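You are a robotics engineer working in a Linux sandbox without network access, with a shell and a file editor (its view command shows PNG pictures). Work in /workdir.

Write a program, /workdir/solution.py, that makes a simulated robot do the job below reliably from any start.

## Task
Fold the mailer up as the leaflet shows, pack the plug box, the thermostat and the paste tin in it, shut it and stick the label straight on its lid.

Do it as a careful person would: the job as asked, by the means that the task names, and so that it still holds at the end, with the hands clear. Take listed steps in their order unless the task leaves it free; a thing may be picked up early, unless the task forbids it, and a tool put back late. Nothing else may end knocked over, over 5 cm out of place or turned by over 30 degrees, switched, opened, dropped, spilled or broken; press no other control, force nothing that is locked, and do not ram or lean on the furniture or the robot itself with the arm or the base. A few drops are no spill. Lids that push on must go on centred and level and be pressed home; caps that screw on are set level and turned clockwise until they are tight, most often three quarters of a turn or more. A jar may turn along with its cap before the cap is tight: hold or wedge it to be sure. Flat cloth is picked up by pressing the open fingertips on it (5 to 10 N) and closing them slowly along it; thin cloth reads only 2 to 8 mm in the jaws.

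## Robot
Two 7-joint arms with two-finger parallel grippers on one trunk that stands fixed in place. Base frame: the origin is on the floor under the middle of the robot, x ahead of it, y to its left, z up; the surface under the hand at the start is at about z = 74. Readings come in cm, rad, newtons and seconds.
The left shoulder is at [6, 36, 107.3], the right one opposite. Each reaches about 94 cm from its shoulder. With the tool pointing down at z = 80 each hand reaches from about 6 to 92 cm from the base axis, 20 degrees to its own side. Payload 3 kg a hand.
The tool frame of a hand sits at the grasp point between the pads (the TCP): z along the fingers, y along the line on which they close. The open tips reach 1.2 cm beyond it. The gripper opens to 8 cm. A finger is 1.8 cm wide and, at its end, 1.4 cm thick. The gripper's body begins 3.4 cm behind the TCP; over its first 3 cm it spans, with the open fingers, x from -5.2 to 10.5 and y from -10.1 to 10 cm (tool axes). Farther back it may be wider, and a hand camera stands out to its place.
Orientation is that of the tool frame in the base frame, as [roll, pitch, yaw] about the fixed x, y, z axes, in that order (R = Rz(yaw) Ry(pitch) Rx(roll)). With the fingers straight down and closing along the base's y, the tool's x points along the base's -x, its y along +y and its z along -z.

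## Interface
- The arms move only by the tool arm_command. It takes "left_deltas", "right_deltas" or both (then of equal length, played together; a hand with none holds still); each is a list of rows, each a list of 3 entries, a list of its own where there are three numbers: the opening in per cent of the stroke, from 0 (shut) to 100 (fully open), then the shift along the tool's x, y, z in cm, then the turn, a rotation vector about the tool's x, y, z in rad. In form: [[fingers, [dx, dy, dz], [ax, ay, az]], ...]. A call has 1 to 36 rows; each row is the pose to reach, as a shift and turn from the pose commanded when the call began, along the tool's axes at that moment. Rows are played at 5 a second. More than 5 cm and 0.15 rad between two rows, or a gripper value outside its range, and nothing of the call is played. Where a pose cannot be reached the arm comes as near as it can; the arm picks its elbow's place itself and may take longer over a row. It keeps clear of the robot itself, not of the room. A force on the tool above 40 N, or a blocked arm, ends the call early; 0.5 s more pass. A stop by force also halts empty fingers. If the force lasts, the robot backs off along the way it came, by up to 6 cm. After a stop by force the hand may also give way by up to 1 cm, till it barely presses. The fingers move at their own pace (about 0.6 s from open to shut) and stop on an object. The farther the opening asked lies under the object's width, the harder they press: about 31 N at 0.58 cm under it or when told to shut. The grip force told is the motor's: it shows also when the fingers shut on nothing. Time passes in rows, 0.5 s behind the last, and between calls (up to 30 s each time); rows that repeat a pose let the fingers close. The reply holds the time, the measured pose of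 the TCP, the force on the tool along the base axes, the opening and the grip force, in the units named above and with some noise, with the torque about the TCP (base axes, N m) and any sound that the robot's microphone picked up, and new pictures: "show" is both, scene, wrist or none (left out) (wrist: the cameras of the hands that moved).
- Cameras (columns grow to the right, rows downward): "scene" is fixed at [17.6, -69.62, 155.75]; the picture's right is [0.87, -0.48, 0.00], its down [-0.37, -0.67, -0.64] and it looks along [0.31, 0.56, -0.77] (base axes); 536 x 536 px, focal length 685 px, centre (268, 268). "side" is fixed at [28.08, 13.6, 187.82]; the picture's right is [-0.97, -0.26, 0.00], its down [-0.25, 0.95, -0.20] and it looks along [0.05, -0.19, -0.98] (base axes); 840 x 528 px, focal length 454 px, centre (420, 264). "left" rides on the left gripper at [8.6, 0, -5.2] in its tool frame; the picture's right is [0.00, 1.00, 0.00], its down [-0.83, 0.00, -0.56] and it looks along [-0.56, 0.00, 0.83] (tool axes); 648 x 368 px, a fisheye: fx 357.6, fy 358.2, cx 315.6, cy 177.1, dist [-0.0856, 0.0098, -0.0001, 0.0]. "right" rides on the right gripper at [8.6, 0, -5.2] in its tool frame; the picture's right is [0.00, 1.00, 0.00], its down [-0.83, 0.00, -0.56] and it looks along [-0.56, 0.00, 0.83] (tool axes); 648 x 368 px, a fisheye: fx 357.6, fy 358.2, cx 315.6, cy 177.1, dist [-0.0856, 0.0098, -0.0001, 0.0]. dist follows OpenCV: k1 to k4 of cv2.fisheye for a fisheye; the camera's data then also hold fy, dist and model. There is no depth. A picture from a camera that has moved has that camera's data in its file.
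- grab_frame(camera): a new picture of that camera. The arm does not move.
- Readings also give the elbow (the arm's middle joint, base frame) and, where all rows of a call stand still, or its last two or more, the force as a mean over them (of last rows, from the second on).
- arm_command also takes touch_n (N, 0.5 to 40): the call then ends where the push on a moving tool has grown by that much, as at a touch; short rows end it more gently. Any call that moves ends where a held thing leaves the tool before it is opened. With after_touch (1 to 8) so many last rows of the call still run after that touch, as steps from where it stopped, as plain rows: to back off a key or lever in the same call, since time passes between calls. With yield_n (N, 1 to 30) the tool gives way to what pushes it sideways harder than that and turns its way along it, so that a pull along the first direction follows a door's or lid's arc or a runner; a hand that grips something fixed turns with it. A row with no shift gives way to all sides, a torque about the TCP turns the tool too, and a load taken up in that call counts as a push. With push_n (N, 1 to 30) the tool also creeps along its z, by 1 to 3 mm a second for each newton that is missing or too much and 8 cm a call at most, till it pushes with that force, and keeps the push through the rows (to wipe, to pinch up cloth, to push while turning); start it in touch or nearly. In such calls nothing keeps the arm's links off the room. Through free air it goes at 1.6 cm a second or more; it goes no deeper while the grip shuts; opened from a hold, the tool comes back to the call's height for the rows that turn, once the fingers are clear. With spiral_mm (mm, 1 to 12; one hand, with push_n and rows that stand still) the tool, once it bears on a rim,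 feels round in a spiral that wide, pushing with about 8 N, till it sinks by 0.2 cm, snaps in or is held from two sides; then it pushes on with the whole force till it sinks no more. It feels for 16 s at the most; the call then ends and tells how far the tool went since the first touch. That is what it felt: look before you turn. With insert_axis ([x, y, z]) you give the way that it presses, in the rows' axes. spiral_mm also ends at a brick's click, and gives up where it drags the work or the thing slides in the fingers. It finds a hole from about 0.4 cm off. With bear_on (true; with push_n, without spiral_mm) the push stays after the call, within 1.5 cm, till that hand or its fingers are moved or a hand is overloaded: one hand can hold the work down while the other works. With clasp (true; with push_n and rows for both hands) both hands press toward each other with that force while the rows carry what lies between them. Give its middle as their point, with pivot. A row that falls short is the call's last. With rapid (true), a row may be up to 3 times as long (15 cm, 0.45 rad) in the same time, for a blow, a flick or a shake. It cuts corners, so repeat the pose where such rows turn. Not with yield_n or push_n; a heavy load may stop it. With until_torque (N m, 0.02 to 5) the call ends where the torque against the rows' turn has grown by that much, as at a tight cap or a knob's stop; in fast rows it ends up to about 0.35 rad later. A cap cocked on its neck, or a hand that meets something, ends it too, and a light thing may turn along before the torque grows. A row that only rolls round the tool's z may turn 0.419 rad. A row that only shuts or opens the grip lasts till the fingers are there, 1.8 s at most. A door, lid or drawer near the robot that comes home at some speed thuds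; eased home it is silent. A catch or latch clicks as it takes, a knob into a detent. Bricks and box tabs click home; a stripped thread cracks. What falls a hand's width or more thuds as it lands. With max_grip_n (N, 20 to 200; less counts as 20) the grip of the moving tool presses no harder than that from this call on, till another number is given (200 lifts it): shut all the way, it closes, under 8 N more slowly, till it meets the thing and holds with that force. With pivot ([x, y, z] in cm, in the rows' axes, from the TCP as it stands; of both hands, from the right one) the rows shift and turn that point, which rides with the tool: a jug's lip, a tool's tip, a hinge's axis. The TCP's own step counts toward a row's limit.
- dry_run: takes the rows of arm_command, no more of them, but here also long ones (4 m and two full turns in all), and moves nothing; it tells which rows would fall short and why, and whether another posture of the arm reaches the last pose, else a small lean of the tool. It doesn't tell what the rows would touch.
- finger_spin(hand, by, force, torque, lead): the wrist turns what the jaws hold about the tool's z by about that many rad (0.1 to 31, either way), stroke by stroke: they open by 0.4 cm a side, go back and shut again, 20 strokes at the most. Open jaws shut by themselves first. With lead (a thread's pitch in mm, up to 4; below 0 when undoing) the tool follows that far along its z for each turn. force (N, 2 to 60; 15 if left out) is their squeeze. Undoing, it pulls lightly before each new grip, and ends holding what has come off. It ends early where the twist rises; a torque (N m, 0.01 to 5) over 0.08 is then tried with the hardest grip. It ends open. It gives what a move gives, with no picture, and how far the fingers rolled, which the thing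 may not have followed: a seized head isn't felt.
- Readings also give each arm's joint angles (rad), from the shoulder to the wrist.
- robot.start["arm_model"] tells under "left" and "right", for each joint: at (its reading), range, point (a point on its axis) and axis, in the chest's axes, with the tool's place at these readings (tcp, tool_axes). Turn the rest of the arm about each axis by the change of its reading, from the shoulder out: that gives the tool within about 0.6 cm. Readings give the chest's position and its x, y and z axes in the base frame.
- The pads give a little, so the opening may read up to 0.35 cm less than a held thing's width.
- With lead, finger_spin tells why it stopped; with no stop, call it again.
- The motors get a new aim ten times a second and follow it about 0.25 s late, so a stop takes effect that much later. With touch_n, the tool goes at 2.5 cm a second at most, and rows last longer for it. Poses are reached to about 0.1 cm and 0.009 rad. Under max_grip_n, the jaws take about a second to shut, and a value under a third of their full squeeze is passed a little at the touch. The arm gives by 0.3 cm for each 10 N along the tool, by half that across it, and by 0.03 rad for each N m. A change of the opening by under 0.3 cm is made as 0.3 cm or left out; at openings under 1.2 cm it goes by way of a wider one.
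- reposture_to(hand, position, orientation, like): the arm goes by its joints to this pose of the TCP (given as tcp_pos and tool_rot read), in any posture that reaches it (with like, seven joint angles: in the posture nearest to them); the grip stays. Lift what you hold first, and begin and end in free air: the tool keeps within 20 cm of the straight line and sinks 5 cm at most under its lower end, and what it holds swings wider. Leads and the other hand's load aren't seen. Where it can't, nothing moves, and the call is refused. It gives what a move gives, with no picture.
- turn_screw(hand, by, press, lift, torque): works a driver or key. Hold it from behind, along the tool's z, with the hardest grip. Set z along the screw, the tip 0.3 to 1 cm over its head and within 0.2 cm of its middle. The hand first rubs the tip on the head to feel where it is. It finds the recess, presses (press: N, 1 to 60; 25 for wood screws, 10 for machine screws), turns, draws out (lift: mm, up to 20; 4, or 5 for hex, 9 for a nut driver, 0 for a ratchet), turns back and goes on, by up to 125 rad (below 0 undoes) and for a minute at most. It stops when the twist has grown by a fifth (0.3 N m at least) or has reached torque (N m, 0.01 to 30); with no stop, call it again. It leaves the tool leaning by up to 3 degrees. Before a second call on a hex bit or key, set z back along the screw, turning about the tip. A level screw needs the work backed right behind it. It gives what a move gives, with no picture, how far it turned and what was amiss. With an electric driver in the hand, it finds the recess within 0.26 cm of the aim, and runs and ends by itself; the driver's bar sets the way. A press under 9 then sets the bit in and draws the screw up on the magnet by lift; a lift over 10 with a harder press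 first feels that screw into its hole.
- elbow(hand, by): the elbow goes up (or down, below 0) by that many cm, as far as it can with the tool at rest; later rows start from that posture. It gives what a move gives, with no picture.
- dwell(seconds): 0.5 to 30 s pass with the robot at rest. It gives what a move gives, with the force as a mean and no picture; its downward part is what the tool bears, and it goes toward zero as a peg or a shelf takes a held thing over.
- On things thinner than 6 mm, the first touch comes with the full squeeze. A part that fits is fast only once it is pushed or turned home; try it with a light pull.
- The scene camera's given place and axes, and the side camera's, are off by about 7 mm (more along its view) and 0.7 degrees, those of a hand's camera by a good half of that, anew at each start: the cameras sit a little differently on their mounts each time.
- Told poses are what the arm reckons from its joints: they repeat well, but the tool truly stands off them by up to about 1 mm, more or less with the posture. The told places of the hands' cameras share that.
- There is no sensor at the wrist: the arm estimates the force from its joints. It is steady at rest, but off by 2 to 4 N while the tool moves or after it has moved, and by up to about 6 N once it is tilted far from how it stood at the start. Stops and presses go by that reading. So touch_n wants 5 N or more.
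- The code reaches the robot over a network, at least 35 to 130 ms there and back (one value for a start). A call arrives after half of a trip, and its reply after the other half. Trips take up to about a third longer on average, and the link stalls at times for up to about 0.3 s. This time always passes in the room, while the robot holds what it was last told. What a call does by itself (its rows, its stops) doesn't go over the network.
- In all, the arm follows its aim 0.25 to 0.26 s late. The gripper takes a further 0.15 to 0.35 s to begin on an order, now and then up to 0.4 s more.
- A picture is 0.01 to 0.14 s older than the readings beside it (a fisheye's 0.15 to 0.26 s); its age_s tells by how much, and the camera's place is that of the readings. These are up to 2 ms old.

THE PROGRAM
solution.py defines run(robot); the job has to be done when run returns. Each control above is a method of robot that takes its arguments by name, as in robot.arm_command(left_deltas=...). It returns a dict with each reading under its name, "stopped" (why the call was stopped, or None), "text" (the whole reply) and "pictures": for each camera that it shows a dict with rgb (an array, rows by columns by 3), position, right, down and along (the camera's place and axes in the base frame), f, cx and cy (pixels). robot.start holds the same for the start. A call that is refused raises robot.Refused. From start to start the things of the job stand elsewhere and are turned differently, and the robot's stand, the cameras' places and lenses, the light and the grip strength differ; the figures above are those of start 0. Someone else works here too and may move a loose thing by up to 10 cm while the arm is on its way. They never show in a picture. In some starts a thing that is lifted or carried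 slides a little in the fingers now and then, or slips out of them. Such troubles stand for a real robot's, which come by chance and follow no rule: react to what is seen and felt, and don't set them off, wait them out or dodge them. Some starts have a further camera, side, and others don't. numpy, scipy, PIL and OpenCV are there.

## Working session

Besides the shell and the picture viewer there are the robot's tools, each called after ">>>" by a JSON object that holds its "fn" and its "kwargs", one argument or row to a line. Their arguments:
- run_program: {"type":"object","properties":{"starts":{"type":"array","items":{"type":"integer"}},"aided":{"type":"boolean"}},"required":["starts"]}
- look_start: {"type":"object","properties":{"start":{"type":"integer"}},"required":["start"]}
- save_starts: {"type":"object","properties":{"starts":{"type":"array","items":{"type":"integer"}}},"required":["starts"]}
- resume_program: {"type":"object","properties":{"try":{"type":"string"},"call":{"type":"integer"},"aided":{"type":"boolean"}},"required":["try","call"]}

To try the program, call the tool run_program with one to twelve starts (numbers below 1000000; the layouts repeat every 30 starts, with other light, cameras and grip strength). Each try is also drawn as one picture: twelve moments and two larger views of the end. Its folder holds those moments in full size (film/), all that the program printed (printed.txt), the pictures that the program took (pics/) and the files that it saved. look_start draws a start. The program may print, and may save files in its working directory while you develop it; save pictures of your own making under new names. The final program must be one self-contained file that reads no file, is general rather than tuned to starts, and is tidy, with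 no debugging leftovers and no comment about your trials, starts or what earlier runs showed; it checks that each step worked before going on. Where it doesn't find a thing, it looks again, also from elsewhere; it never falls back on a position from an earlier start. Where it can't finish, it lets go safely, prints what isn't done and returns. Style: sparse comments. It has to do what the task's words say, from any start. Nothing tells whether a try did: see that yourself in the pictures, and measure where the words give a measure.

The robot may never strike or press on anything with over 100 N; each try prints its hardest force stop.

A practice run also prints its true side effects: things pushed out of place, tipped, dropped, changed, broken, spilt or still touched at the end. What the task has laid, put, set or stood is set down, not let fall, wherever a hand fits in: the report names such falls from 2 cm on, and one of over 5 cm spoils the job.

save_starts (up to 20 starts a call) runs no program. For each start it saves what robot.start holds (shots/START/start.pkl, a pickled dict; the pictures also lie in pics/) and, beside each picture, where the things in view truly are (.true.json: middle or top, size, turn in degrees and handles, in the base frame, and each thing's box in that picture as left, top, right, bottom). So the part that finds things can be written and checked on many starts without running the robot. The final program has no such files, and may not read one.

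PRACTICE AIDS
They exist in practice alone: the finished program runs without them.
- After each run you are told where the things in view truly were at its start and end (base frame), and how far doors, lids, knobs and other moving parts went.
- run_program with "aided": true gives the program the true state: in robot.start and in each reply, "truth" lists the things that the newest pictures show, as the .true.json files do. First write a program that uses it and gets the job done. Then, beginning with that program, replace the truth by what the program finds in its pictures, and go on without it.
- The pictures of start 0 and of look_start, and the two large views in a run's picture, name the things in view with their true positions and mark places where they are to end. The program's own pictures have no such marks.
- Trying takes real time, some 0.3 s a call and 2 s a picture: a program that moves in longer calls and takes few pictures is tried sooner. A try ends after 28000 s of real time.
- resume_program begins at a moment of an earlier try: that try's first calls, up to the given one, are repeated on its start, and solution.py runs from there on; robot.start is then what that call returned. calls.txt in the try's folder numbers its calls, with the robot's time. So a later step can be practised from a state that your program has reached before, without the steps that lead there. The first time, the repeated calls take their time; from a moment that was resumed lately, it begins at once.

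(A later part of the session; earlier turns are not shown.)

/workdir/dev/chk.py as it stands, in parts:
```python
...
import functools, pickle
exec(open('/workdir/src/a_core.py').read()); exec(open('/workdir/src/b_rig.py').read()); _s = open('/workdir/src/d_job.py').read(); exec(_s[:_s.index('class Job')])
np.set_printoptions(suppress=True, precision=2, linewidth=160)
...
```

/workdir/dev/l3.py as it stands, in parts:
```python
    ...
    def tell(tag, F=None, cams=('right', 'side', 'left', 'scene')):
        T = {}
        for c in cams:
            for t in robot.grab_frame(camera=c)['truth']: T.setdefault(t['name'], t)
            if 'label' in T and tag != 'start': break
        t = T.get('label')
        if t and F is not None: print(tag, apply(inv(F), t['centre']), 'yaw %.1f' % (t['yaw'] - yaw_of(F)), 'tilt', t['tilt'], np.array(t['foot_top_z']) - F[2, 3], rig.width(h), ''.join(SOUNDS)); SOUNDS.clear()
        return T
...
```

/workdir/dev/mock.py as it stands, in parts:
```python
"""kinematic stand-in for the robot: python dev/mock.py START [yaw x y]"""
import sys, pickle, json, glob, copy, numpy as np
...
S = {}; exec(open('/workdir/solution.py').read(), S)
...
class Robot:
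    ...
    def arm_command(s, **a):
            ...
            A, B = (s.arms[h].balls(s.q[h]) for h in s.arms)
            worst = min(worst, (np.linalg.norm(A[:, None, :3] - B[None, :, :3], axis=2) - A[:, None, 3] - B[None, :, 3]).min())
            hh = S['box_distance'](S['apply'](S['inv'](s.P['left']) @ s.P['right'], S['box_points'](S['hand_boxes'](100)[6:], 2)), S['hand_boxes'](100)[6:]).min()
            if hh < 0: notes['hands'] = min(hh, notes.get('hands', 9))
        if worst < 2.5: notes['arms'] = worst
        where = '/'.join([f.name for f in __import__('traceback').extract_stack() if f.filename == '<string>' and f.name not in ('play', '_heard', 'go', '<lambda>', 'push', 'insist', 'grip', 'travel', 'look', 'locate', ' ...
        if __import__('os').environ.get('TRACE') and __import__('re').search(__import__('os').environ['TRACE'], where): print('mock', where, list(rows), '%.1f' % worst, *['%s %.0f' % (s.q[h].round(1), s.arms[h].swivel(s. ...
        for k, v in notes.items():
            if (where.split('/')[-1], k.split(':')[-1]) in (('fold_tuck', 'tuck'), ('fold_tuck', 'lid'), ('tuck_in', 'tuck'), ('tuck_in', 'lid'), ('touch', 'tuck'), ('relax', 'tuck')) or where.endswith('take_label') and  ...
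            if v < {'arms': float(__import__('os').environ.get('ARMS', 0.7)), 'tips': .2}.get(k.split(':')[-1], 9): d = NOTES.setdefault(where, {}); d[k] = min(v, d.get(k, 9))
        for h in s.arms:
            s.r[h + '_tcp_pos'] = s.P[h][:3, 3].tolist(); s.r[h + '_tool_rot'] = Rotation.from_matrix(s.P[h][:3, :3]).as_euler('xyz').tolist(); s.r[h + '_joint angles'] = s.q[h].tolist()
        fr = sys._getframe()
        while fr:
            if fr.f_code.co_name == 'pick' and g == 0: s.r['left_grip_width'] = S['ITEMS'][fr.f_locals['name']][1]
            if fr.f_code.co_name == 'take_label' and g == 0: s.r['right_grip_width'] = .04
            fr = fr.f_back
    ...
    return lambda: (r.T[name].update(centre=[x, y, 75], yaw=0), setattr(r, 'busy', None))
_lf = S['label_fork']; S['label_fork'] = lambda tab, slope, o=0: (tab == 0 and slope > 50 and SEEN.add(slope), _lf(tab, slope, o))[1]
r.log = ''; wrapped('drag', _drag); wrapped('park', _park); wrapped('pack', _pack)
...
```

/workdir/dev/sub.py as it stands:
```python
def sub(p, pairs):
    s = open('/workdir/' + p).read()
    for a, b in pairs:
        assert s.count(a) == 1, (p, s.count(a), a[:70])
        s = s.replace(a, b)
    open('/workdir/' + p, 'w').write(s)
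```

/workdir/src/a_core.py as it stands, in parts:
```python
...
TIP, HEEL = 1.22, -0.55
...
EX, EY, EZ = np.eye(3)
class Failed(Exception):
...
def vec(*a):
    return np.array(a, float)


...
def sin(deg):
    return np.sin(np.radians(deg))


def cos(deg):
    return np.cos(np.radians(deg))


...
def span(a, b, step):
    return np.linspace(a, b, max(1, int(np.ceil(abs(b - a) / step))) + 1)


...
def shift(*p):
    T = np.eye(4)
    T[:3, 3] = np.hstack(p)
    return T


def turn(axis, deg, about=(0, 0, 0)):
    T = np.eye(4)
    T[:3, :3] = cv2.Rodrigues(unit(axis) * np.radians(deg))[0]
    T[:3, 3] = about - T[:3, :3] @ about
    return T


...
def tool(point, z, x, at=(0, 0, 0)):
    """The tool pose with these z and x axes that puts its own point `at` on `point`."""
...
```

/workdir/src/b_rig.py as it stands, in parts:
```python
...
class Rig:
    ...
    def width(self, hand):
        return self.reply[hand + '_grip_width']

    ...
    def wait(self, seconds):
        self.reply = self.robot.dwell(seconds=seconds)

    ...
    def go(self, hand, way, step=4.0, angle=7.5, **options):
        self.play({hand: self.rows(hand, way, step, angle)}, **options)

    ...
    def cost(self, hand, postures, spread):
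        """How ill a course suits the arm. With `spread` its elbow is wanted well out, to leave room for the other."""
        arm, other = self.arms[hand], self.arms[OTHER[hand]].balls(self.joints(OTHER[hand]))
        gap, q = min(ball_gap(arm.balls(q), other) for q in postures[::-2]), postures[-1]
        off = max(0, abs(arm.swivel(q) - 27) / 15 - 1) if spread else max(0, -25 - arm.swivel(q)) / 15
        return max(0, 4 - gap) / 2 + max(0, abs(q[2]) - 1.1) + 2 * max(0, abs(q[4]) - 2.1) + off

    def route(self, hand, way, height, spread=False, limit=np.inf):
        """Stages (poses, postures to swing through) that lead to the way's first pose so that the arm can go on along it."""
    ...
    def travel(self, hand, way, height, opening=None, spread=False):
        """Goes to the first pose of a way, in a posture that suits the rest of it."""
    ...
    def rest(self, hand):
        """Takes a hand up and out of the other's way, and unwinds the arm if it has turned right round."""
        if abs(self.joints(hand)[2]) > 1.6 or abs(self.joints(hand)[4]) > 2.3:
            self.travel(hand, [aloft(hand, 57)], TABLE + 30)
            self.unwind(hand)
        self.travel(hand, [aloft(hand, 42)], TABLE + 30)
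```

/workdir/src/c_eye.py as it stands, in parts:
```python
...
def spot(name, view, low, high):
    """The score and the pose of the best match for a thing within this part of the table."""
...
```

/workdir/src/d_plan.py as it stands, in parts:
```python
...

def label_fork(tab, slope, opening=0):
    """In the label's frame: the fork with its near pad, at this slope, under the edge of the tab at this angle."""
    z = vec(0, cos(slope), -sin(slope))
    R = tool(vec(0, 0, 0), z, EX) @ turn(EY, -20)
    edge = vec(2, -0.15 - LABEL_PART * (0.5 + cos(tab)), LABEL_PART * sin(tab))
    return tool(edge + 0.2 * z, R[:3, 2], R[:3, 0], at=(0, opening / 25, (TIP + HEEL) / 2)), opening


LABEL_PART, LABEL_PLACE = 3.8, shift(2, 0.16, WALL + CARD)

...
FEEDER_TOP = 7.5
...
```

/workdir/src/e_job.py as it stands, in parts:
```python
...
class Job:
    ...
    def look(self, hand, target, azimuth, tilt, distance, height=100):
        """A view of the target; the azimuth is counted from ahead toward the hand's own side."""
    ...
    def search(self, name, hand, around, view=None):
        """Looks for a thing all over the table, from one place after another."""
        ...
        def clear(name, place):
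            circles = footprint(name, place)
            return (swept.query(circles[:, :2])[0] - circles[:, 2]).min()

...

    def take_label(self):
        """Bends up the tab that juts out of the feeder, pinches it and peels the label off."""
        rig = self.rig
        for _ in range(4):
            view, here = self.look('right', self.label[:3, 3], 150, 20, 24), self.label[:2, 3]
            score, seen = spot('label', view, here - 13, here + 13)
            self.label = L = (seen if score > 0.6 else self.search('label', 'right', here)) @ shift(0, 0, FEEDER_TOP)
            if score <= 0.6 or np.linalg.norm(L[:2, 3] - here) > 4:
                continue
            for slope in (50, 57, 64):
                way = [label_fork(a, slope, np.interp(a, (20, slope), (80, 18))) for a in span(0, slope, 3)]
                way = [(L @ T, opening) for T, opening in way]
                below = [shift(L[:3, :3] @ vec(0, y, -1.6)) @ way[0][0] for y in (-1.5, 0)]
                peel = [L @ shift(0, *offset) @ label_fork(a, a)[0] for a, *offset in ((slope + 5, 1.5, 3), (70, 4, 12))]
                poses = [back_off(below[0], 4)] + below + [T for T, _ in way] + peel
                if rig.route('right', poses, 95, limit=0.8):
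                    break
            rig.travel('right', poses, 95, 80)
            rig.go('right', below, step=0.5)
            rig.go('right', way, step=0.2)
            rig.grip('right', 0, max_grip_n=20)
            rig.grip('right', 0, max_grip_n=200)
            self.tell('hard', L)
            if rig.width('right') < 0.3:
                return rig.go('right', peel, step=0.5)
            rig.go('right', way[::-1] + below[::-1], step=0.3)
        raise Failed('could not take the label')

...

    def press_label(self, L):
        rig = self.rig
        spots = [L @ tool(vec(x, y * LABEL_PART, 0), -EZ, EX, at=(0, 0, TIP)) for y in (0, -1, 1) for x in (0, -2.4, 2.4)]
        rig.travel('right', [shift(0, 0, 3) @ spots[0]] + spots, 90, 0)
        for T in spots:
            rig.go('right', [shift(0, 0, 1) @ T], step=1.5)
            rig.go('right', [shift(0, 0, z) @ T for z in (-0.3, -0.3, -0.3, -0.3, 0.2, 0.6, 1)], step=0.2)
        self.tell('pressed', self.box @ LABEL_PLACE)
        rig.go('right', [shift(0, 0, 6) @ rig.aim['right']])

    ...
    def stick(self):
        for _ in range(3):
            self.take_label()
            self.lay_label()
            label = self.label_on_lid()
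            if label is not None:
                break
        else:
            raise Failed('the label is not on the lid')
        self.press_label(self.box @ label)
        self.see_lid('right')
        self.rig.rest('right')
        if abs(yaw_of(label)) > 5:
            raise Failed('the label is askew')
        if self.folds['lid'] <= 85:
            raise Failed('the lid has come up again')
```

```bash
cd /workdir; python - <<'EOF'
exec(open('dev/sub.py').read())
sub('src/b_rig.py', [(" + 2 * max(0, abs(q[4]) - 2.1) + off", " + off")])
s = open('src/d_plan.py').read()
a, b = s.index('def label_fork'), s.index('LABEL_PART, LABEL_PLACE =')
s = s[:a] + '''def label_fork(tab, slope, roll, opening=0):
    """In the label's frame: the fork with its near pad, at this slope, under the edge of the tab at this angle."""
    z = vec(0, cos(slope), -sin(slope))
    R = tool(vec(0, 0, 0), z, EX) @ turn(EY, -roll)
    edge = vec(2, -0.15 - LABEL_PART * (0.5 + cos(tab)), LABEL_PART * sin(tab))
    return tool(edge + 0.2 * z, R[:3, 2], R[:3, 0], at=(0, opening / 25, (TIP + HEEL) / 2)), opening


def label_ways(feeder, lid, slope, roll):
    """The right hand's ways to get under the tab, scoop it up, peel the label off, lay it on the lid and leave it."""
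    def held(L, offsets, tab=70):
        return [(L @ shift(0, *offset) @ label_fork(tab, tab, roll)[0], 0) for offset in offsets]

    scoop_tab = [label_fork(a, slope, roll, np.interp(a, (20, slope), (slope + 35, 18))) for a in span(0, slope, 3)]
    start, opening = scoop_tab[0]
    under = [(shift(0, y, z) @ start, opening) for y, z in ((-1.5, 3), (-1.5, -2.3 * cos(slope)), (0, -2.3 * cos(slope)))]
    peel = held(feeder, [(1.5, 3)], slope + 5) + held(feeder, [(4, 12)])
    lay = held(lid, [(5.5, 12), (5.5, 6.3), (3.2, 5.4), (1.2, 3), (0.3, 1.2), (0, 0.1)])
    leave = [T for T, _ in held(lid, [(-1.5, 1), (-3.5, 6)])] + [lid @ tool(vec(10, 0, 20), -EZ, EX)]
    under, scoop_tab = ([(feeder @ T, opening) for T, opening in way] for way in (under, scoop_tab))
    return LabelWays(under, scoop_tab, peel, lay, [(T, 25) for T in leave])


LabelWays = namedtuple('LabelWays', 'under scoop peel lay leave')
LABEL_GRIPS = (50, 20), (50, 40), (56, 50), (62, 55)
''' + s[b:]
open('src/d_plan.py', 'w').write(s)
s = open('src/e_job.py').read()
a, b = s.index('    def take_label'), s.index('    def press_label')
s = s[:a] + '''    def plan_label(self):
        """Finds the label and takes the right hand there, in a grip that lets the arm go on to the lid."""
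        for _ in range(4):
            view, here = self.look('right', self.label[:3, 3], 150, 20, 24), self.label[:2, 3]
            score, seen = spot('label', view, here - 13, here + 13)
            self.label = (seen if score > 0.6 else self.search('label', 'right', here)) @ shift(0, 0, FEEDER_TOP)
            if score > 0.6 and np.linalg.norm(self.label[:2, 3] - here) < 4:
                break
        else:
            raise Failed('the label was not found')
        for limit, grip in product((1, np.inf), LABEL_GRIPS):
            ways = label_ways(self.label, self.box @ LABEL_PLACE, *grip)
            poses = [T for way in ways for T, _ in way]
            if self.rig.route('right', poses, 95, True, limit):
                break
        self.tell('grip %s' % (grip,))
        self.rig.travel('right', poses, 95, ways.under[0][1], spread=True)
        return ways

    def take_label(self):
        """Bends up the tab that juts out of the feeder, pinches it and peels the label off."""
        rig = self.rig
        for _ in range(3):
            ways = self.plan_label()
            rig.go('right', ways.under, step=0.5)
            rig.go('right', ways.scoop, step=0.2)
            rig.grip('right', 0, max_grip_n=20)
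            rig.grip('right', 0, max_grip_n=200)
            self.tell('hard', self.label)
            if rig.width('right') < 0.3:
                rig.go('right', ways.peel, step=0.5)
                return ways
            rig.go('right', (ways.under + ways.scoop)[::-1], step=0.3)
        raise Failed('could not take the label')

    def lay_label(self, ways):
        """Lands the label's far end, rolls the rest down, and lets go while the other hand pins it."""
        rig, L = self.rig, self.box @ LABEL_PLACE
        rig.go('right', ways.lay[:1], step=2.5)
        rig.wait(1.5)
        self.tell('above', L)
        rig.go('right', ways.lay[1:], step=0.3)
        d = vec(cos(150), sin(150), 0)
        pin = L @ tool(vec(-2.6, 3.9, 0), -d * sin(35) - EZ * cos(35), d, at=(0.9, 0, TIP))
        aside = shift(L[:3, :3] @ vec(-12, 0, 8)) @ pin
        rig.travel('left', [aside, shift(0, 0, 1) @ pin], 92, 0)
        rig.go('left', [shift(0, 0, 1) @ pin], step=1.5)
        rig.go('left', [shift(0, 0, -0.3) @ pin], step=0.1)
        rig.grip('right', 25)
        rig.go('right', ways.leave[:-1], step=0.3)
        self.tell('free', L)
        rig.go('left', [shift(0, 0, 2) @ pin, aside], step=1.5)
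        rig.rest('left')
        rig.go('right', ways.leave[-1:])

''' + s[b:]
s = s.replace('''            self.take_label()
            self.lay_label()
''', '''            self.lay_label(self.take_label())
''')
open('src/e_job.py', 'w').write(s)
sub('dev/mock.py', [("_lf = S['label_fork']; S['label_fork'] = lambda tab, slope, o=0: (tab == 0 and slope > 50 and SEEN.add(slope), _lf(tab, slope, o))[1]", "_lf = S['label_ways']; S['label_ways'] = lambda a, b, *g: (SEEN.clear(), SEEN.add(g), _lf(a, b, *g))[2]"),
 ("where.endswith('take_label') and v > -1.2", "where.endswith('take_label') and v > -1.2 and 'feeder' in k")])
EOF
W=260 ./all q1
```

```text
0 =45,12 t924 447 c (50, 20) | swing: dev 21.3
1 =50,10 t862 404 c (50, 20) | press_label: UNWIND 0.0
2 =50,23 t962 474 c (50, 20) | swing: dev 18.7
3 =45,17 t935 462 c (50, 40) | fold_up/roll_side: arms -2.1 | roll_side/latch_side: arms -3.4 | fold_up/unhand: arms -0.9 | press_label: UNWIND 0.0
4 =45,7 t877 413 c (50, 20)
5 =55,21 t853 397 c (50, 20)
6 =52,7 t884 430 c (50, 20)
7 =50,14 t884 419 c (50, 40) | press_label: UNWIND 0.0
8 =50,7 t865 411 c (50, 20)
9 =52,13 t849 399 c (50, 20)
10 =50,17 t861 403 c (50, 20)
11 =52,8 t914 427 c (50, 20)
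12 =52,18 t896 427 c (50, 20) | fold_up/roll_side: arms -4.9 | roll_side/latch_side: arms -5.6 | fold_up/unhand: arms -0.7 | take_label/plan_label: r:UNREACH 0.0 | stick/take_label: r:UNREACH 0.0 | stick/lay_label: r:UNREACH 0.0 | stick/label_on_lid: r:UN
13 =52,13 t856 401 c (50, 20)
14 =50,22 t875 417 c (50, 20)
15 =50,7 t859 404 c (50, 20)
16 =52,16 t873 408 c (50, 20)
17 =50,27 t979 470 c (50, 20) | stick/take_label: r:UNREACH 0.0 | stick/lay_label: r:UNREACH 0.0 | stick/label_on_lid: r:UNREACH 0.0 hands -2.3 | look: UNWIND 0.0 | stick/press_label: hands -2.3
18 =50,7 t922 444 c (50, 20)
19 =45,7 t873 415 c (50, 20)
20 =50,9 t881 426 c (50, 20) | press_label: UNWIND 0.0
21 =45,9 t878 422 c (50, 20)
22 =52,9 t873 414 c (50, 20)
23 =52,14 t890 427 c (50, 20)
24 =45,7 t855 402 c (50, 20)
25 =52,7 t934 448 c (50, 20)
26 =50,20 t889 425 c (50, 20) | swing: dev 20.2 | take_label/plan_label: r:UNREACH 0.0 | stick/take_label: r:UNREACH 0.0
27 =50,8 t877 418 c (50, 20) | take_label/plan_label: r:UNREACH 0.0
28 =50,18 t893 414 c (50, 20)
29 =52,23 t865 405 c (50, 20)
```

```bash
cd /workdir; TRACE='roll_side$|hold_box|pin_walls' ./all q1 3 12 | cut -c1-150 | awk '!s[$1$2$3]++'; TRACE='roll_side$|hold_box|pin_walls' ./all q1 17 29 | cut -c1-150 | awk '!s[$1$2$3]++' | grep -v wing
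```

```text
fold_up/pin_walls ['left'] 4.4 [ 0.3  0.2  0.1  2.8  0.1  0.2 -1.2] 1 [ 0.9  0.6 -0.1  2.1 -0.4  0.4  1.2] -3
pin_walls/bear ['left'] 6.0 [ 0.3  0.2  0.1  2.8  0.1  0.2 -1.2] 1 [ 0.9  0.6 -0.1  2.1 -0.4  0.4  1.2] -3
fold_up/roll_side ['right'] 16.9 [ 0.3  0.2  0.1  2.8  0.1  0.2 -1.2] 1 [ 0.7  0.   0.   2.1 -0.   1.1 -0.9] -0
fold_up/roll_side ['right'] 15.7 [ 0.3  0.2  0.1  2.8  0.1  0.2 -1.2] 1 [-0.2 -0.   0.9  2.4  0.   0.8  0.7] -1
fold_up/roll_side ['right'] 15.1 [ 0.3  0.2  0.1  2.8  0.1  0.2 -1.2] 1 [-1.6 -0.3  2.2  2.5  1.6  0.8 -0.8] -13
fold_up/roll_side ['right'] 7.0 [ 0.3  0.2  0.1  2.8  0.1  0.2 -1.2] 1 [-1.9 -0.3  2.7  2.2  1.3  0.5 -0.3] -8
fold_up/roll_side ['right'] 5.7 [ 0.3  0.2  0.1  2.8  0.1  0.2 -1.2] 1 [-1.9 -0.4  2.7  2.2  1.3  0.5 -0.2] -8
fold_up/roll_side ['right'] 7.3 [ 0.3  0.2  0.1  2.8  0.1  0.2 -1.2] 1 [-1.9 -0.   2.6  2.5  1.1  0.5 -0.3] -1
fold_up/roll_side ['right'] 19.3 [ 0.3  0.2  0.1  2.8  0.1  0.2 -1.2] 1 [-2.2 -0.4  2.8  2.4  1.7  0.7 -0.9] -7
fold_up/roll_side ['right'] 1.5 [ 0.3  0.2  0.1  2.8  0.1  0.2 -1.2] 1 [-1.9 -0.6  2.8  2.1  1.2  0.4 -0.2] -12
fold_up/roll_side ['right'] -2.1 [ 0.3  0.2  0.1  2.8  0.1  0.2 -1.2] 1 [-1.6 -0.7  2.5  2.   0.8  0.6  0.4] -24
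fold_up/hold_box ['right'] 14.6 [-0.2 -0.6  0.   2.6  0.   1.1 -0.2] -1 [ 0.6  0.2  0.3  2.1 -0.1  0.9 -0.6] 4
fold_up/hold_box ['right'] 15.7 [-0.2 -0.6  0.   2.6  0.   1.1 -0.2] -1 [ 0.3  0.5  0.6  2.1 -0.5  0.6 -0.3] 16
fold_up/hold_box ['right'] 21.9 [-0.2 -0.6  0.   2.6  0.   1.1 -0.2] -1 [ 0.4  0.6  0.5  2.1 -0.6  0.5 -0.2] 17
hold_box/bear ['right'] 25.4 [-0.2 -0.6  0.   2.6  0.   1.1 -0.2] -1 [ 0.4  0.6  0.5  2.1 -0.6  0.5 -0.2] 17
fold_up/roll_side ['left'] 15.0 [-0.1 -0.3  0.   2.7  0.   0.7 -0.1] -1 [ 0.4  0.6  0.5  2.1 -0.6  0.5 -0.2] 17
fold_up/roll_side ['left'] 21.4 [ 1.1 -1.7 -1.8  2.6 -1.1  1.2  0.4] 94 [ 0.4  0.6  0.5  2.1 -0.6  0.5 -0.2] 17
fold_up/roll_side ['left'] 13.7 [ 1.4 -1.6 -1.7  2.7 -1.3  1.1  0.8] 91 [ 0.4  0.6  0.5  2.1 -0.6  0.5 -0.2] 17
fold_up/roll_side ['left'] 12.5 [ 1.4 -1.6 -1.7  2.7 -1.4  1.1  0.9] 90 [ 0.4  0.6  0.5  2.1 -0.6  0.5 -0.2] 17
fold_up/roll_side ['left'] 14.2 [ 1.1 -1.6 -1.6  2.6 -1.1  1.3  0.5] 91 [ 0.4  0.6  0.5  2.1 -0.6  0.5 -0.2] 17
fold_up/roll_side ['left'] 26.8 [ 1.1 -1.7 -1.9  2.5 -1.2  1.1  0.4] 92 [ 0.4  0.6  0.5  2.1 -0.6  0.5 -0.2] 17
fold_up/roll_side ['left'] 10.2 [ 1.6 -1.5 -1.9  2.6 -1.6  1.1  1. ] 87 [ 0.4  0.6  0.5  2.1 -0.6  0.5 -0.2] 17
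fold_up/roll_side ['left'] 6.5 [ 1.8 -1.4 -1.8  2.6 -1.7  1.3  1.2] 78 [ 0.4  0.6  0.5  2.1 -0.6  0.5 -0.2] 17
fold_wing/hold_box ['left'] 52.5 [ 1.  -0.6 -0.9  2.5 -0.5  1.2 -1.1] 33 [-0.5 -0.6  0.3  2.6  0.2  1.2 -0.3] -11
fold_wing/hold_box ['left'] 33.2 [-0.4 -0.6  1.   3.   0.8  0.7 -1.8] -30 [-0.5 -0.6  0.3  2.6  0.2  1.2 -0.3] -11
fold_wing/hold_box ['left'] 34.1 [-0.6 -0.3  1.2  3.   0.7  0.4 -1.7] -14 [-0.5 -0.6  0.3  2.6  0.2  1.2 -0.3] -11
fold_wing/hold_box ['left'] 39.5 [-0.6  0.2  0.7  2.9 -0.6  0.2 -0.8] 7 [-0.5 -0.6  0.3  2.6  0.2  1.2 -0.3] -11
hold_box/bear ['left'] 52.0 [-0.6  0.2  0.7  2.9 -0.6  0.2 -0.8] 7 [-0.5 -0.6  0.3  2.6  0.2  1.2 -0.3] -11
fold_wing/hold_box ['right'] 11.7 [-0.8 -0.7  0.5  2.6  0.3  1.2 -0.5] -23 [ 1.3  0.2 -0.3  2.3  0.1  0.6 -0.6] -3
fold_wing/hold_box ['right'] 16.7 [-0.8 -0.7  0.5  2.6  0.3  1.2 -0.5] -23 [ 0.1  0.5  0.9  2.3 -0.6  0.7 -0.2] 24
fold_wing/hold_box ['right'] 21.2 [-0.8 -0.7  0.5  2.6  0.3  1.2 -0.5] -23 [ 0.2  0.7  0.7  2.2 -0.7  0.6 -0.1] 25
hold_box/bear ['right'] 25.0 [-0.8 -0.7  0.5  2.6  0.3  1.2 -0.5] -23 [ 0.2  0.7  0.7  2.2 -0.7  0.6 -0.1] 25
fold_tuck/hold_box ['right'] 42.0 [ 0.6 -0.8 -0.3  2.8 -0.2  1.2 -0. ] 18 [-0.7 -0.7  0.5  2.6  0.3  1.2 -0.5] -23
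fold_tuck/hold_box ['right'] 10.0 [ 0.6 -0.8 -0.3  2.8 -0.2  1.2 -0. ] 18 [ 0.7  0.2  0.3  2.3 -0.1  0.6 -0.5] 3
fold_tuck/hold_box ['right'] 12.3 [ 0.6 -0.8 -0.3  2.8 -0.2  1.2 -0. ] 18 [ 0.4  0.5  0.5  2.3 -0.4  0.5 -0.3] 14
hold_box/bear ['right'] 15.1 [ 0.6 -0.8 -0.3  2.8 -0.2  1.2 -0. ] 18 [ 0.4  0.5  0.5  2.3 -0.4  0.5 -0.3] 14
3 =45,17 t935 462 c (50, 40) | fold_up/roll_side: arms -2.1 | roll_side/latch_side: arms -3.4 | fold_up/unhand: arms -0.9 | press_label: UNWIND 0.0
fold_up/pin_walls ['left'] 5.5 [ 0.2  0.3  0.1  2.6  0.   0.3 -1.2] 1 [ 0.5  0.7  0.2  1.9 -0.6  0.5  1.3] 9
pin_walls/bear ['left'] 5.9 [ 0.2  0.3  0.1  2.6  0.   0.3 -1.2] 1 [ 0.5  0.7  0.2  1.9 -0.6  0.5  1.3] 9
fold_up/roll_side ['right'] 16.6 [ 0.2  0.3  0.1  2.6  0.   0.3 -1.2] 1 [ 0.1  0.2  0.5  2.2 -0.1  0.8  0.7] 5
fold_up/roll_side ['right'] 19.9 [ 0.2  0.3  0.1  2.6  0.   0.3 -1.2] 1 [-0.7  0.9  1.1  2.4 -0.5  0.2  0.6] 45
fold_up/roll_side ['right'] 12.7 [ 0.2  0.3  0.1  2.6  0.   0.3 -1.2] 1 [-0.2  0.7  1.   2.1 -0.4  0.2  0.9] 33
fold_up/roll_side ['right'] 11.7 [ 0.2  0.3  0.1  2.6  0.   0.3 -1.2] 1 [-0.2  0.7  0.9  2.1 -0.4  0.3  0.9] 32
fold_up/roll_side ['right'] 13.1 [ 0.2  0.3  0.1  2.6  0.   0.3 -1.2] 1 [-0.8  0.6  1.2  2.4 -0.4  0.3  0.7] 35
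fold_up/roll_side ['right'] 24.5 [ 0.2  0.3  0.1  2.6  0.   0.3 -1.2] 1 [-0.6  0.9  1.   2.4 -0.5  0.1  0.5] 44
fold_up/roll_side ['right'] 10.3 [ 0.2  0.3  0.1  2.6  0.   0.3 -1.2] 1 [ 0.1  0.8  0.6  2.  -0.4  0.3  0.9] 24
fold_up/hold_box ['right'] 15.9 [-0.2 -0.6  0.1  2.6  0.   1.1 -0.2] -2 [ 0.5  0.6  0.4  1.9 -0.3  0.7 -0.5] 12
fold_up/hold_box ['right'] 22.9 [-0.2 -0.6  0.1  2.6  0.   1.1 -0.2] -2 [ 0.5  0.7  0.3  1.9 -0.4  0.6 -0.5] 12
hold_box/bear ['right'] 26.3 [-0.2 -0.6  0.1  2.6  0.   1.1 -0.2] -2 [ 0.5  0.7  0.3  1.9 -0.4  0.6 -0.5] 12
fold_up/roll_side ['left'] 19.8 [ 0.1 -0.2 -0.1  2.3 -0.   1.  -1.6] 1 [ 0.5  0.7  0.3  1.9 -0.4  0.6 -0.5] 12
fold_up/roll_side ['left'] 10.3 [-1.6 -1.   1.4  2.4  1.   1.2 -0.8] -56 [ 0.5  0.7  0.3  1.9 -0.4  0.6 -0.5] 12
fold_up/roll_side ['left'] 10.1 [-2.5 -0.1  2.5  2.5  1.   0.8 -0.7] -4 [ 0.5  0.7  0.3  1.9 -0.4  0.6 -0.5] 12
fold_up/roll_side ['left'] 8.6 [-2.5 -0.1  2.6  2.5  1.   0.7 -0.7] -4 [ 0.5  0.7  0.3  1.9 -0.4  0.6 -0.5] 12
fold_up/roll_side ['left'] 22.3 [-2.8 -0.5  2.5  2.3  1.1  1.1 -1.2] -16 [ 0.5  0.7  0.3  1.9 -0.4  0.6 -0.5] 12
fold_up/roll_side ['left'] 2.4 [-2.4 -0.4  2.6  2.4  1.2  0.6 -0.8] -11 [ 0.5  0.7  0.3  1.9 -0.4  0.6 -0.5] 12
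fold_up/roll_side ['left'] -4.9 [-2.1 -0.5  2.5  2.4  0.9  0.4 -0.4] -18 [ 0.5  0.7  0.3  1.9 -0.4  0.6 -0.5] 12
fold_wing/hold_box ['left'] 51.5 [ 1.1 -0.3 -1.   2.8 -0.5  0.6 -1. ] 16 [-0.2 -0.6  0.   2.6  0.   1.1 -0.2] -1
fold_wing/hold_box ['left'] 40.8 [-1.1  0.1  1.3  2.8 -0.1  0.4 -1.3] 3 [-0.2 -0.6  0.   2.6  0.   1.1 -0.2] -1
fold_wing/hold_box ['left'] 48.2 [-0.7  0.3  0.7  2.7 -0.7  0.3 -0.8] 12 [-0.2 -0.6  0.   2.6  0.   1.1 -0.2] -1
hold_box/bear ['left'] 55.3 [-0.7  0.3  0.7  2.7 -0.7  0.3 -0.8] 12 [-0.2 -0.6  0.   2.6  0.   1.1 -0.2] -1
fold_wing/hold_box ['right'] 12.7 [-0.8 -0.7  0.5  2.6  0.3  1.2 -0.5] -24 [ 0.8  0.3  0.1  2.1 -0.   0.7 -0.6] 1
fold_wing/hold_box ['right'] 17.3 [-0.8 -0.7  0.5  2.6  0.3  1.2 -0.5] -24 [ 0.5  0.5  0.4  2.1 -0.3  0.6 -0.5] 12
fold_wing/hold_box ['right'] 21.1 [-0.8 -0.7  0.5  2.6  0.3  1.2 -0.5] -24 [ 0.5  0.6  0.4  2.1 -0.3  0.6 -0.5] 12
hold_box/bear ['right'] 24.7 [-0.8 -0.7  0.5  2.6  0.3  1.2 -0.5] -24 [ 0.5  0.6  0.4  2.1 -0.3  0.6 -0.5] 12
12 =52,18 t896 427 c (50, 20) | fold_up/roll_side: arms -4.9 | roll_side/latch_side: arms -5.6 | fold_up/unhand: arms -0.7 | take_label/plan_label: r:
fold_up/pin_walls ['left'] 5.7 [-0.4  0.3  0.4  2.7 -0.3  0.3 -1.1] 6 [ 0.7  0.8  0.2  1.6 -0.6  0.7  1.3] 9
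pin_walls/bear ['left'] 6.6 [-0.4  0.3  0.4  2.7 -0.3  0.3 -1.1] 6 [ 0.7  0.8  0.2  1.6 -0.6  0.7  1.3] 9
fold_up/roll_side ['right'] 19.2 [-0.4  0.3  0.4  2.7 -0.3  0.3 -1.1] 6 [ 0.4  0.3  0.4  2.  -0.2  0.9  0.9] 7
fold_up/roll_side ['right'] 20.7 [-0.4  0.3  0.4  2.7 -0.3  0.3 -1.1] 6 [-0.4  0.8  1.   2.3  0.   0.   0.4] 37
fold_up/roll_side ['right'] 13.2 [-0.4  0.3  0.4  2.7 -0.3  0.3 -1.1] 6 [0.2 0.7 0.7 2.  0.1 0.2 0.6] 23
fold_up/roll_side ['right'] 12.2 [-0.4  0.3  0.4  2.7 -0.3  0.3 -1.1] 6 [0.3 0.7 0.6 1.9 0.  0.3 0.7] 21
fold_up/roll_side ['right'] 13.7 [-0.4  0.3  0.4  2.7 -0.3  0.3 -1.1] 6 [-0.3  0.5  1.   2.3  0.2  0.3  0.4] 21
fold_up/roll_side ['right'] 23.9 [-0.4  0.3  0.4  2.7 -0.3  0.3 -1.1] 6 [-0.3  0.9  0.9  2.3  0.1 -0.   0.2] 39
fold_up/roll_side ['right'] 8.7 [-0.4  0.3  0.4  2.7 -0.3  0.3 -1.1] 6 [0.6 0.8 0.3 1.8 0.1 0.3 0.7] 14
fold_up/roll_side ['right'] 4.9 [-0.4  0.3  0.4  2.7 -0.3  0.3 -1.1] 6 [ 0.8  0.8  0.1  1.6 -0.1  0.7  0.9] 3
fold_up/hold_box ['right'] 6.4 [-0.5 -0.6  0.3  2.6  0.2  1.2 -0.3] -12 [ 1.   0.5 -0.1  1.6  0.   1.  -0.6] -2
fold_up/hold_box ['right'] 8.0 [-0.5 -0.6  0.3  2.6  0.2  1.2 -0.3] -12 [ 0.5  0.8  0.6  1.7 -0.6  0.9 -0.3] 25
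fold_up/hold_box ['right'] 16.1 [-0.5 -0.6  0.3  2.6  0.2  1.2 -0.3] -12 [ 0.5  0.9  0.6  1.6 -0.6  0.8 -0.2] 25
hold_box/bear ['right'] 19.0 [-0.5 -0.6  0.3  2.6  0.2  1.2 -0.3] -12 [ 0.5  0.9  0.6  1.6 -0.6  0.8 -0.2] 25
fold_up/roll_side ['left'] 18.9 [-0.3 -0.2  0.1  2.3  0.   1.  -1.8] -1 [ 0.5  0.9  0.6  1.6 -0.6  0.8 -0.2] 25
fold_up/roll_side ['left'] 14.3 [ 0.3 -0.2 -0.6  2.5 -0.1  0.7 -0.2] 5 [ 0.5  0.9  0.6  1.6 -0.6  0.8 -0.2] 25
fold_up/roll_side ['left'] 21.4 [ 1.2 -1.7 -1.7  2.3 -1.   1.4  0.2] 94 [ 0.5  0.9  0.6  1.6 -0.6  0.8 -0.2] 25
fold_up/roll_side ['left'] 13.7 [ 1.3 -1.6 -1.7  2.5 -1.2  1.2  0.6] 88 [ 0.5  0.9  0.6  1.6 -0.6  0.8 -0.2] 25
fold_up/roll_side ['left'] 12.5 [ 1.4 -1.5 -1.7  2.5 -1.2  1.2  0.6] 87 [ 0.5  0.9  0.6  1.6 -0.6  0.8 -0.2] 25
fold_up/roll_side ['left'] 14.2 [ 1.2 -1.5 -1.6  2.3 -1.   1.4  0.3] 88 [ 0.5  0.9  0.6  1.6 -0.6  0.8 -0.2] 25
fold_up/roll_side ['left'] 26.8 [ 1.2 -1.7 -1.8  2.3 -1.1  1.3  0.2] 91 [ 0.5  0.9  0.6  1.6 -0.6  0.8 -0.2] 25
fold_up/roll_side ['left'] 10.2 [ 1.5 -1.5 -1.9  2.5 -1.5  1.1  0.7] 84 [ 0.5  0.9  0.6  1.6 -0.6  0.8 -0.2] 25
fold_up/roll_side ['left'] 6.5 [ 1.6 -1.4 -1.8  2.5 -1.6  1.2  0.9] 75 [ 0.5  0.9  0.6  1.6 -0.6  0.8 -0.2] 25
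hold_box/bear ['left'] 56.2 [-1.   0.3  0.8  2.8 -0.8  0.3 -1. ] 10 [-0.4 -0.6  0.3  2.6  0.2  1.2 -0.3] -11
hold_box/bear ['right'] 19.8 [-0.5 -0.6  0.3  2.6  0.2  1.2 -0.3] -14 [ 0.5  0.8  0.5  1.8 -0.5  0.7 -0.3] 20
fold_tuck/hold_box ['right'] 10.0 [ 1.5 -1.7 -1.   2.6 -1.1  2.   0.4] 101 [ 0.4  0.7  0.6  1.8 -0.5  0.8 -0.3] 23
fold_tuck/hold_box ['right'] 12.3 [ 1.5 -1.7 -1.   2.6 -1.1  2.   0.4] 101 [ 0.5  0.8  0.6  1.8 -0.5  0.7 -0.2] 23
hold_box/bear ['right'] 15.1 [ 1.5 -1.7 -1.   2.6 -1.1  2.   0.4] 101 [ 0.5  0.8  0.6  1.8 -0.5  0.7 -0.2] 23
17 =50,27 t979 470 c (50, 20) | stick/take_label: r:UNREACH 0.0 | stick/lay_label: r:UNREACH 0.0 | stick/label_on_lid: r:UNREACH 0.0 hands -2.3 | look
fold_up/pin_walls ['left'] 5.5 [-0.1  0.3  0.2  2.6 -0.1  0.3 -1.2] 4 [ 0.8  0.8  0.1  1.7 -0.4  0.6  1.2] 2
pin_walls/bear ['left'] 6.1 [-0.1  0.3  0.2  2.6 -0.1  0.3 -1.2] 4 [ 0.8  0.8  0.1  1.7 -0.4  0.6  1.2] 2
fold_up/roll_side ['right'] 17.3 [-0.1  0.3  0.2  2.6 -0.1  0.3 -1.2] 4 [ 0.5  0.2  0.2  2.1 -0.1  0.8  0.7] 3
fold_up/roll_side ['right'] 20.2 [-0.1  0.3  0.2  2.6 -0.1  0.3 -1.2] 4 [-0.5  0.8  1.1  2.3 -0.3  0.1  0.5] 41
fold_up/roll_side ['right'] 12.9 [-0.1  0.3  0.2  2.6 -0.1  0.3 -1.2] 4 [-0.   0.7  0.8  2.  -0.2  0.2  0.8] 29
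fold_up/roll_side ['right'] 12.0 [-0.1  0.3  0.2  2.6 -0.1  0.3 -1.2] 4 [ 0.   0.7  0.8  2.  -0.2  0.3  0.8] 27
fold_up/roll_side ['right'] 13.4 [-0.1  0.3  0.2  2.6 -0.1  0.3 -1.2] 4 [-0.5  0.6  1.1  2.3 -0.1  0.3  0.6] 28
fold_up/roll_side ['right'] 24.7 [-0.1  0.3  0.2  2.6 -0.1  0.3 -1.2] 4 [-0.4  0.9  0.9  2.3 -0.2  0.   0.4] 41
fold_up/roll_side ['right'] 9.5 [-0.1  0.3  0.2  2.6 -0.1  0.3 -1.2] 4 [ 0.3  0.8  0.5  1.9 -0.2  0.3  0.8] 20
fold_up/roll_side ['right'] 5.2 [-0.1  0.3  0.2  2.6 -0.1  0.3 -1.2] 4 [ 0.6  0.8  0.3  1.7 -0.3  0.7  1. ] 11
fold_up/hold_box ['right'] 10.4 [-0.5 -0.6  0.3  2.6  0.2  1.2 -0.3] -13 [ 0.7  0.4  0.2  1.7 -0.1  1.  -0.6] 6
fold_up/hold_box ['right'] 11.7 [-0.5 -0.6  0.3  2.6  0.2  1.2 -0.3] -13 [ 0.4  0.7  0.5  1.8 -0.5  0.8 -0.4] 19
fold_up/hold_box ['right'] 18.7 [-0.5 -0.6  0.3  2.6  0.2  1.2 -0.3] -13 [ 0.5  0.8  0.5  1.7 -0.5  0.7 -0.3] 20
hold_box/bear ['right'] 22.3 [-0.5 -0.6  0.3  2.6  0.2  1.2 -0.3] -13 [ 0.5  0.8  0.5  1.7 -0.5  0.7 -0.3] 20
fold_up/roll_side ['left'] 19.2 [-0.3 -0.2  0.2  2.3  0.   1.  -1.7] -2 [ 0.5  0.8  0.5  1.7 -0.5  0.7 -0.3] 20
fold_up/roll_side ['left'] 14.7 [ 0.4 -0.1 -0.6  2.5 -0.1  0.7 -0.1] 4 [ 0.5  0.8  0.5  1.7 -0.5  0.7 -0.3] 20
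fold_up/roll_side ['left'] 15.0 [-1.5  0.5  1.1  2.4  0.3  0.8 -0.6] 26 [ 0.5  0.8  0.5  1.7 -0.5  0.7 -0.3] 20
fold_up/roll_side ['left'] 11.9 [-1.5  0.6  1.4  2.5 -0.1  0.6 -0.1] 34 [ 0.5  0.8  0.5  1.7 -0.5  0.7 -0.3] 20
fold_up/roll_side ['left'] 10.7 [-1.5  0.6  1.4  2.6 -0.1  0.5 -0.1] 32 [ 0.5  0.8  0.5  1.7 -0.5  0.7 -0.3] 20
fold_up/roll_side ['left'] 12.3 [-1.8  0.6  1.4  2.4 -0.1  0.8 -0.2] 34 [ 0.5  0.8  0.5  1.7 -0.5  0.7 -0.3] 20
fold_up/roll_side ['left'] 23.6 [-1.5  0.9  1.1  2.3 -0.2  0.7 -0.3] 42 [ 0.5  0.8  0.5  1.7 -0.5  0.7 -0.3] 20
fold_up/roll_side ['left'] 6.8 [-1.   0.6  0.9  2.5 -0.3  0.3  0.1] 26 [ 0.5  0.8  0.5  1.7 -0.5  0.7 -0.3] 20
fold_up/roll_side ['left'] 4.7 [-0.4  0.4  0.4  2.5 -0.6  0.3  0.5] 9 [ 0.5  0.8  0.5  1.7 -0.5  0.7 -0.3] 20
hold_box/bear ['left'] 57.5 [-0.8  0.3  0.8  2.8 -0.7  0.3 -0.9] 12 [-0.3 -0.6  0.2  2.6  0.1  1.1 -0.3] -7
hold_box/bear ['right'] 22.4 [-0.5 -0.6  0.3  2.6  0.2  1.2 -0.3] -11 [ 0.6  0.7  0.3  1.9 -0.2  0.6 -0.5] 11
29 =52,23 t865 405 c (50, 20)
```

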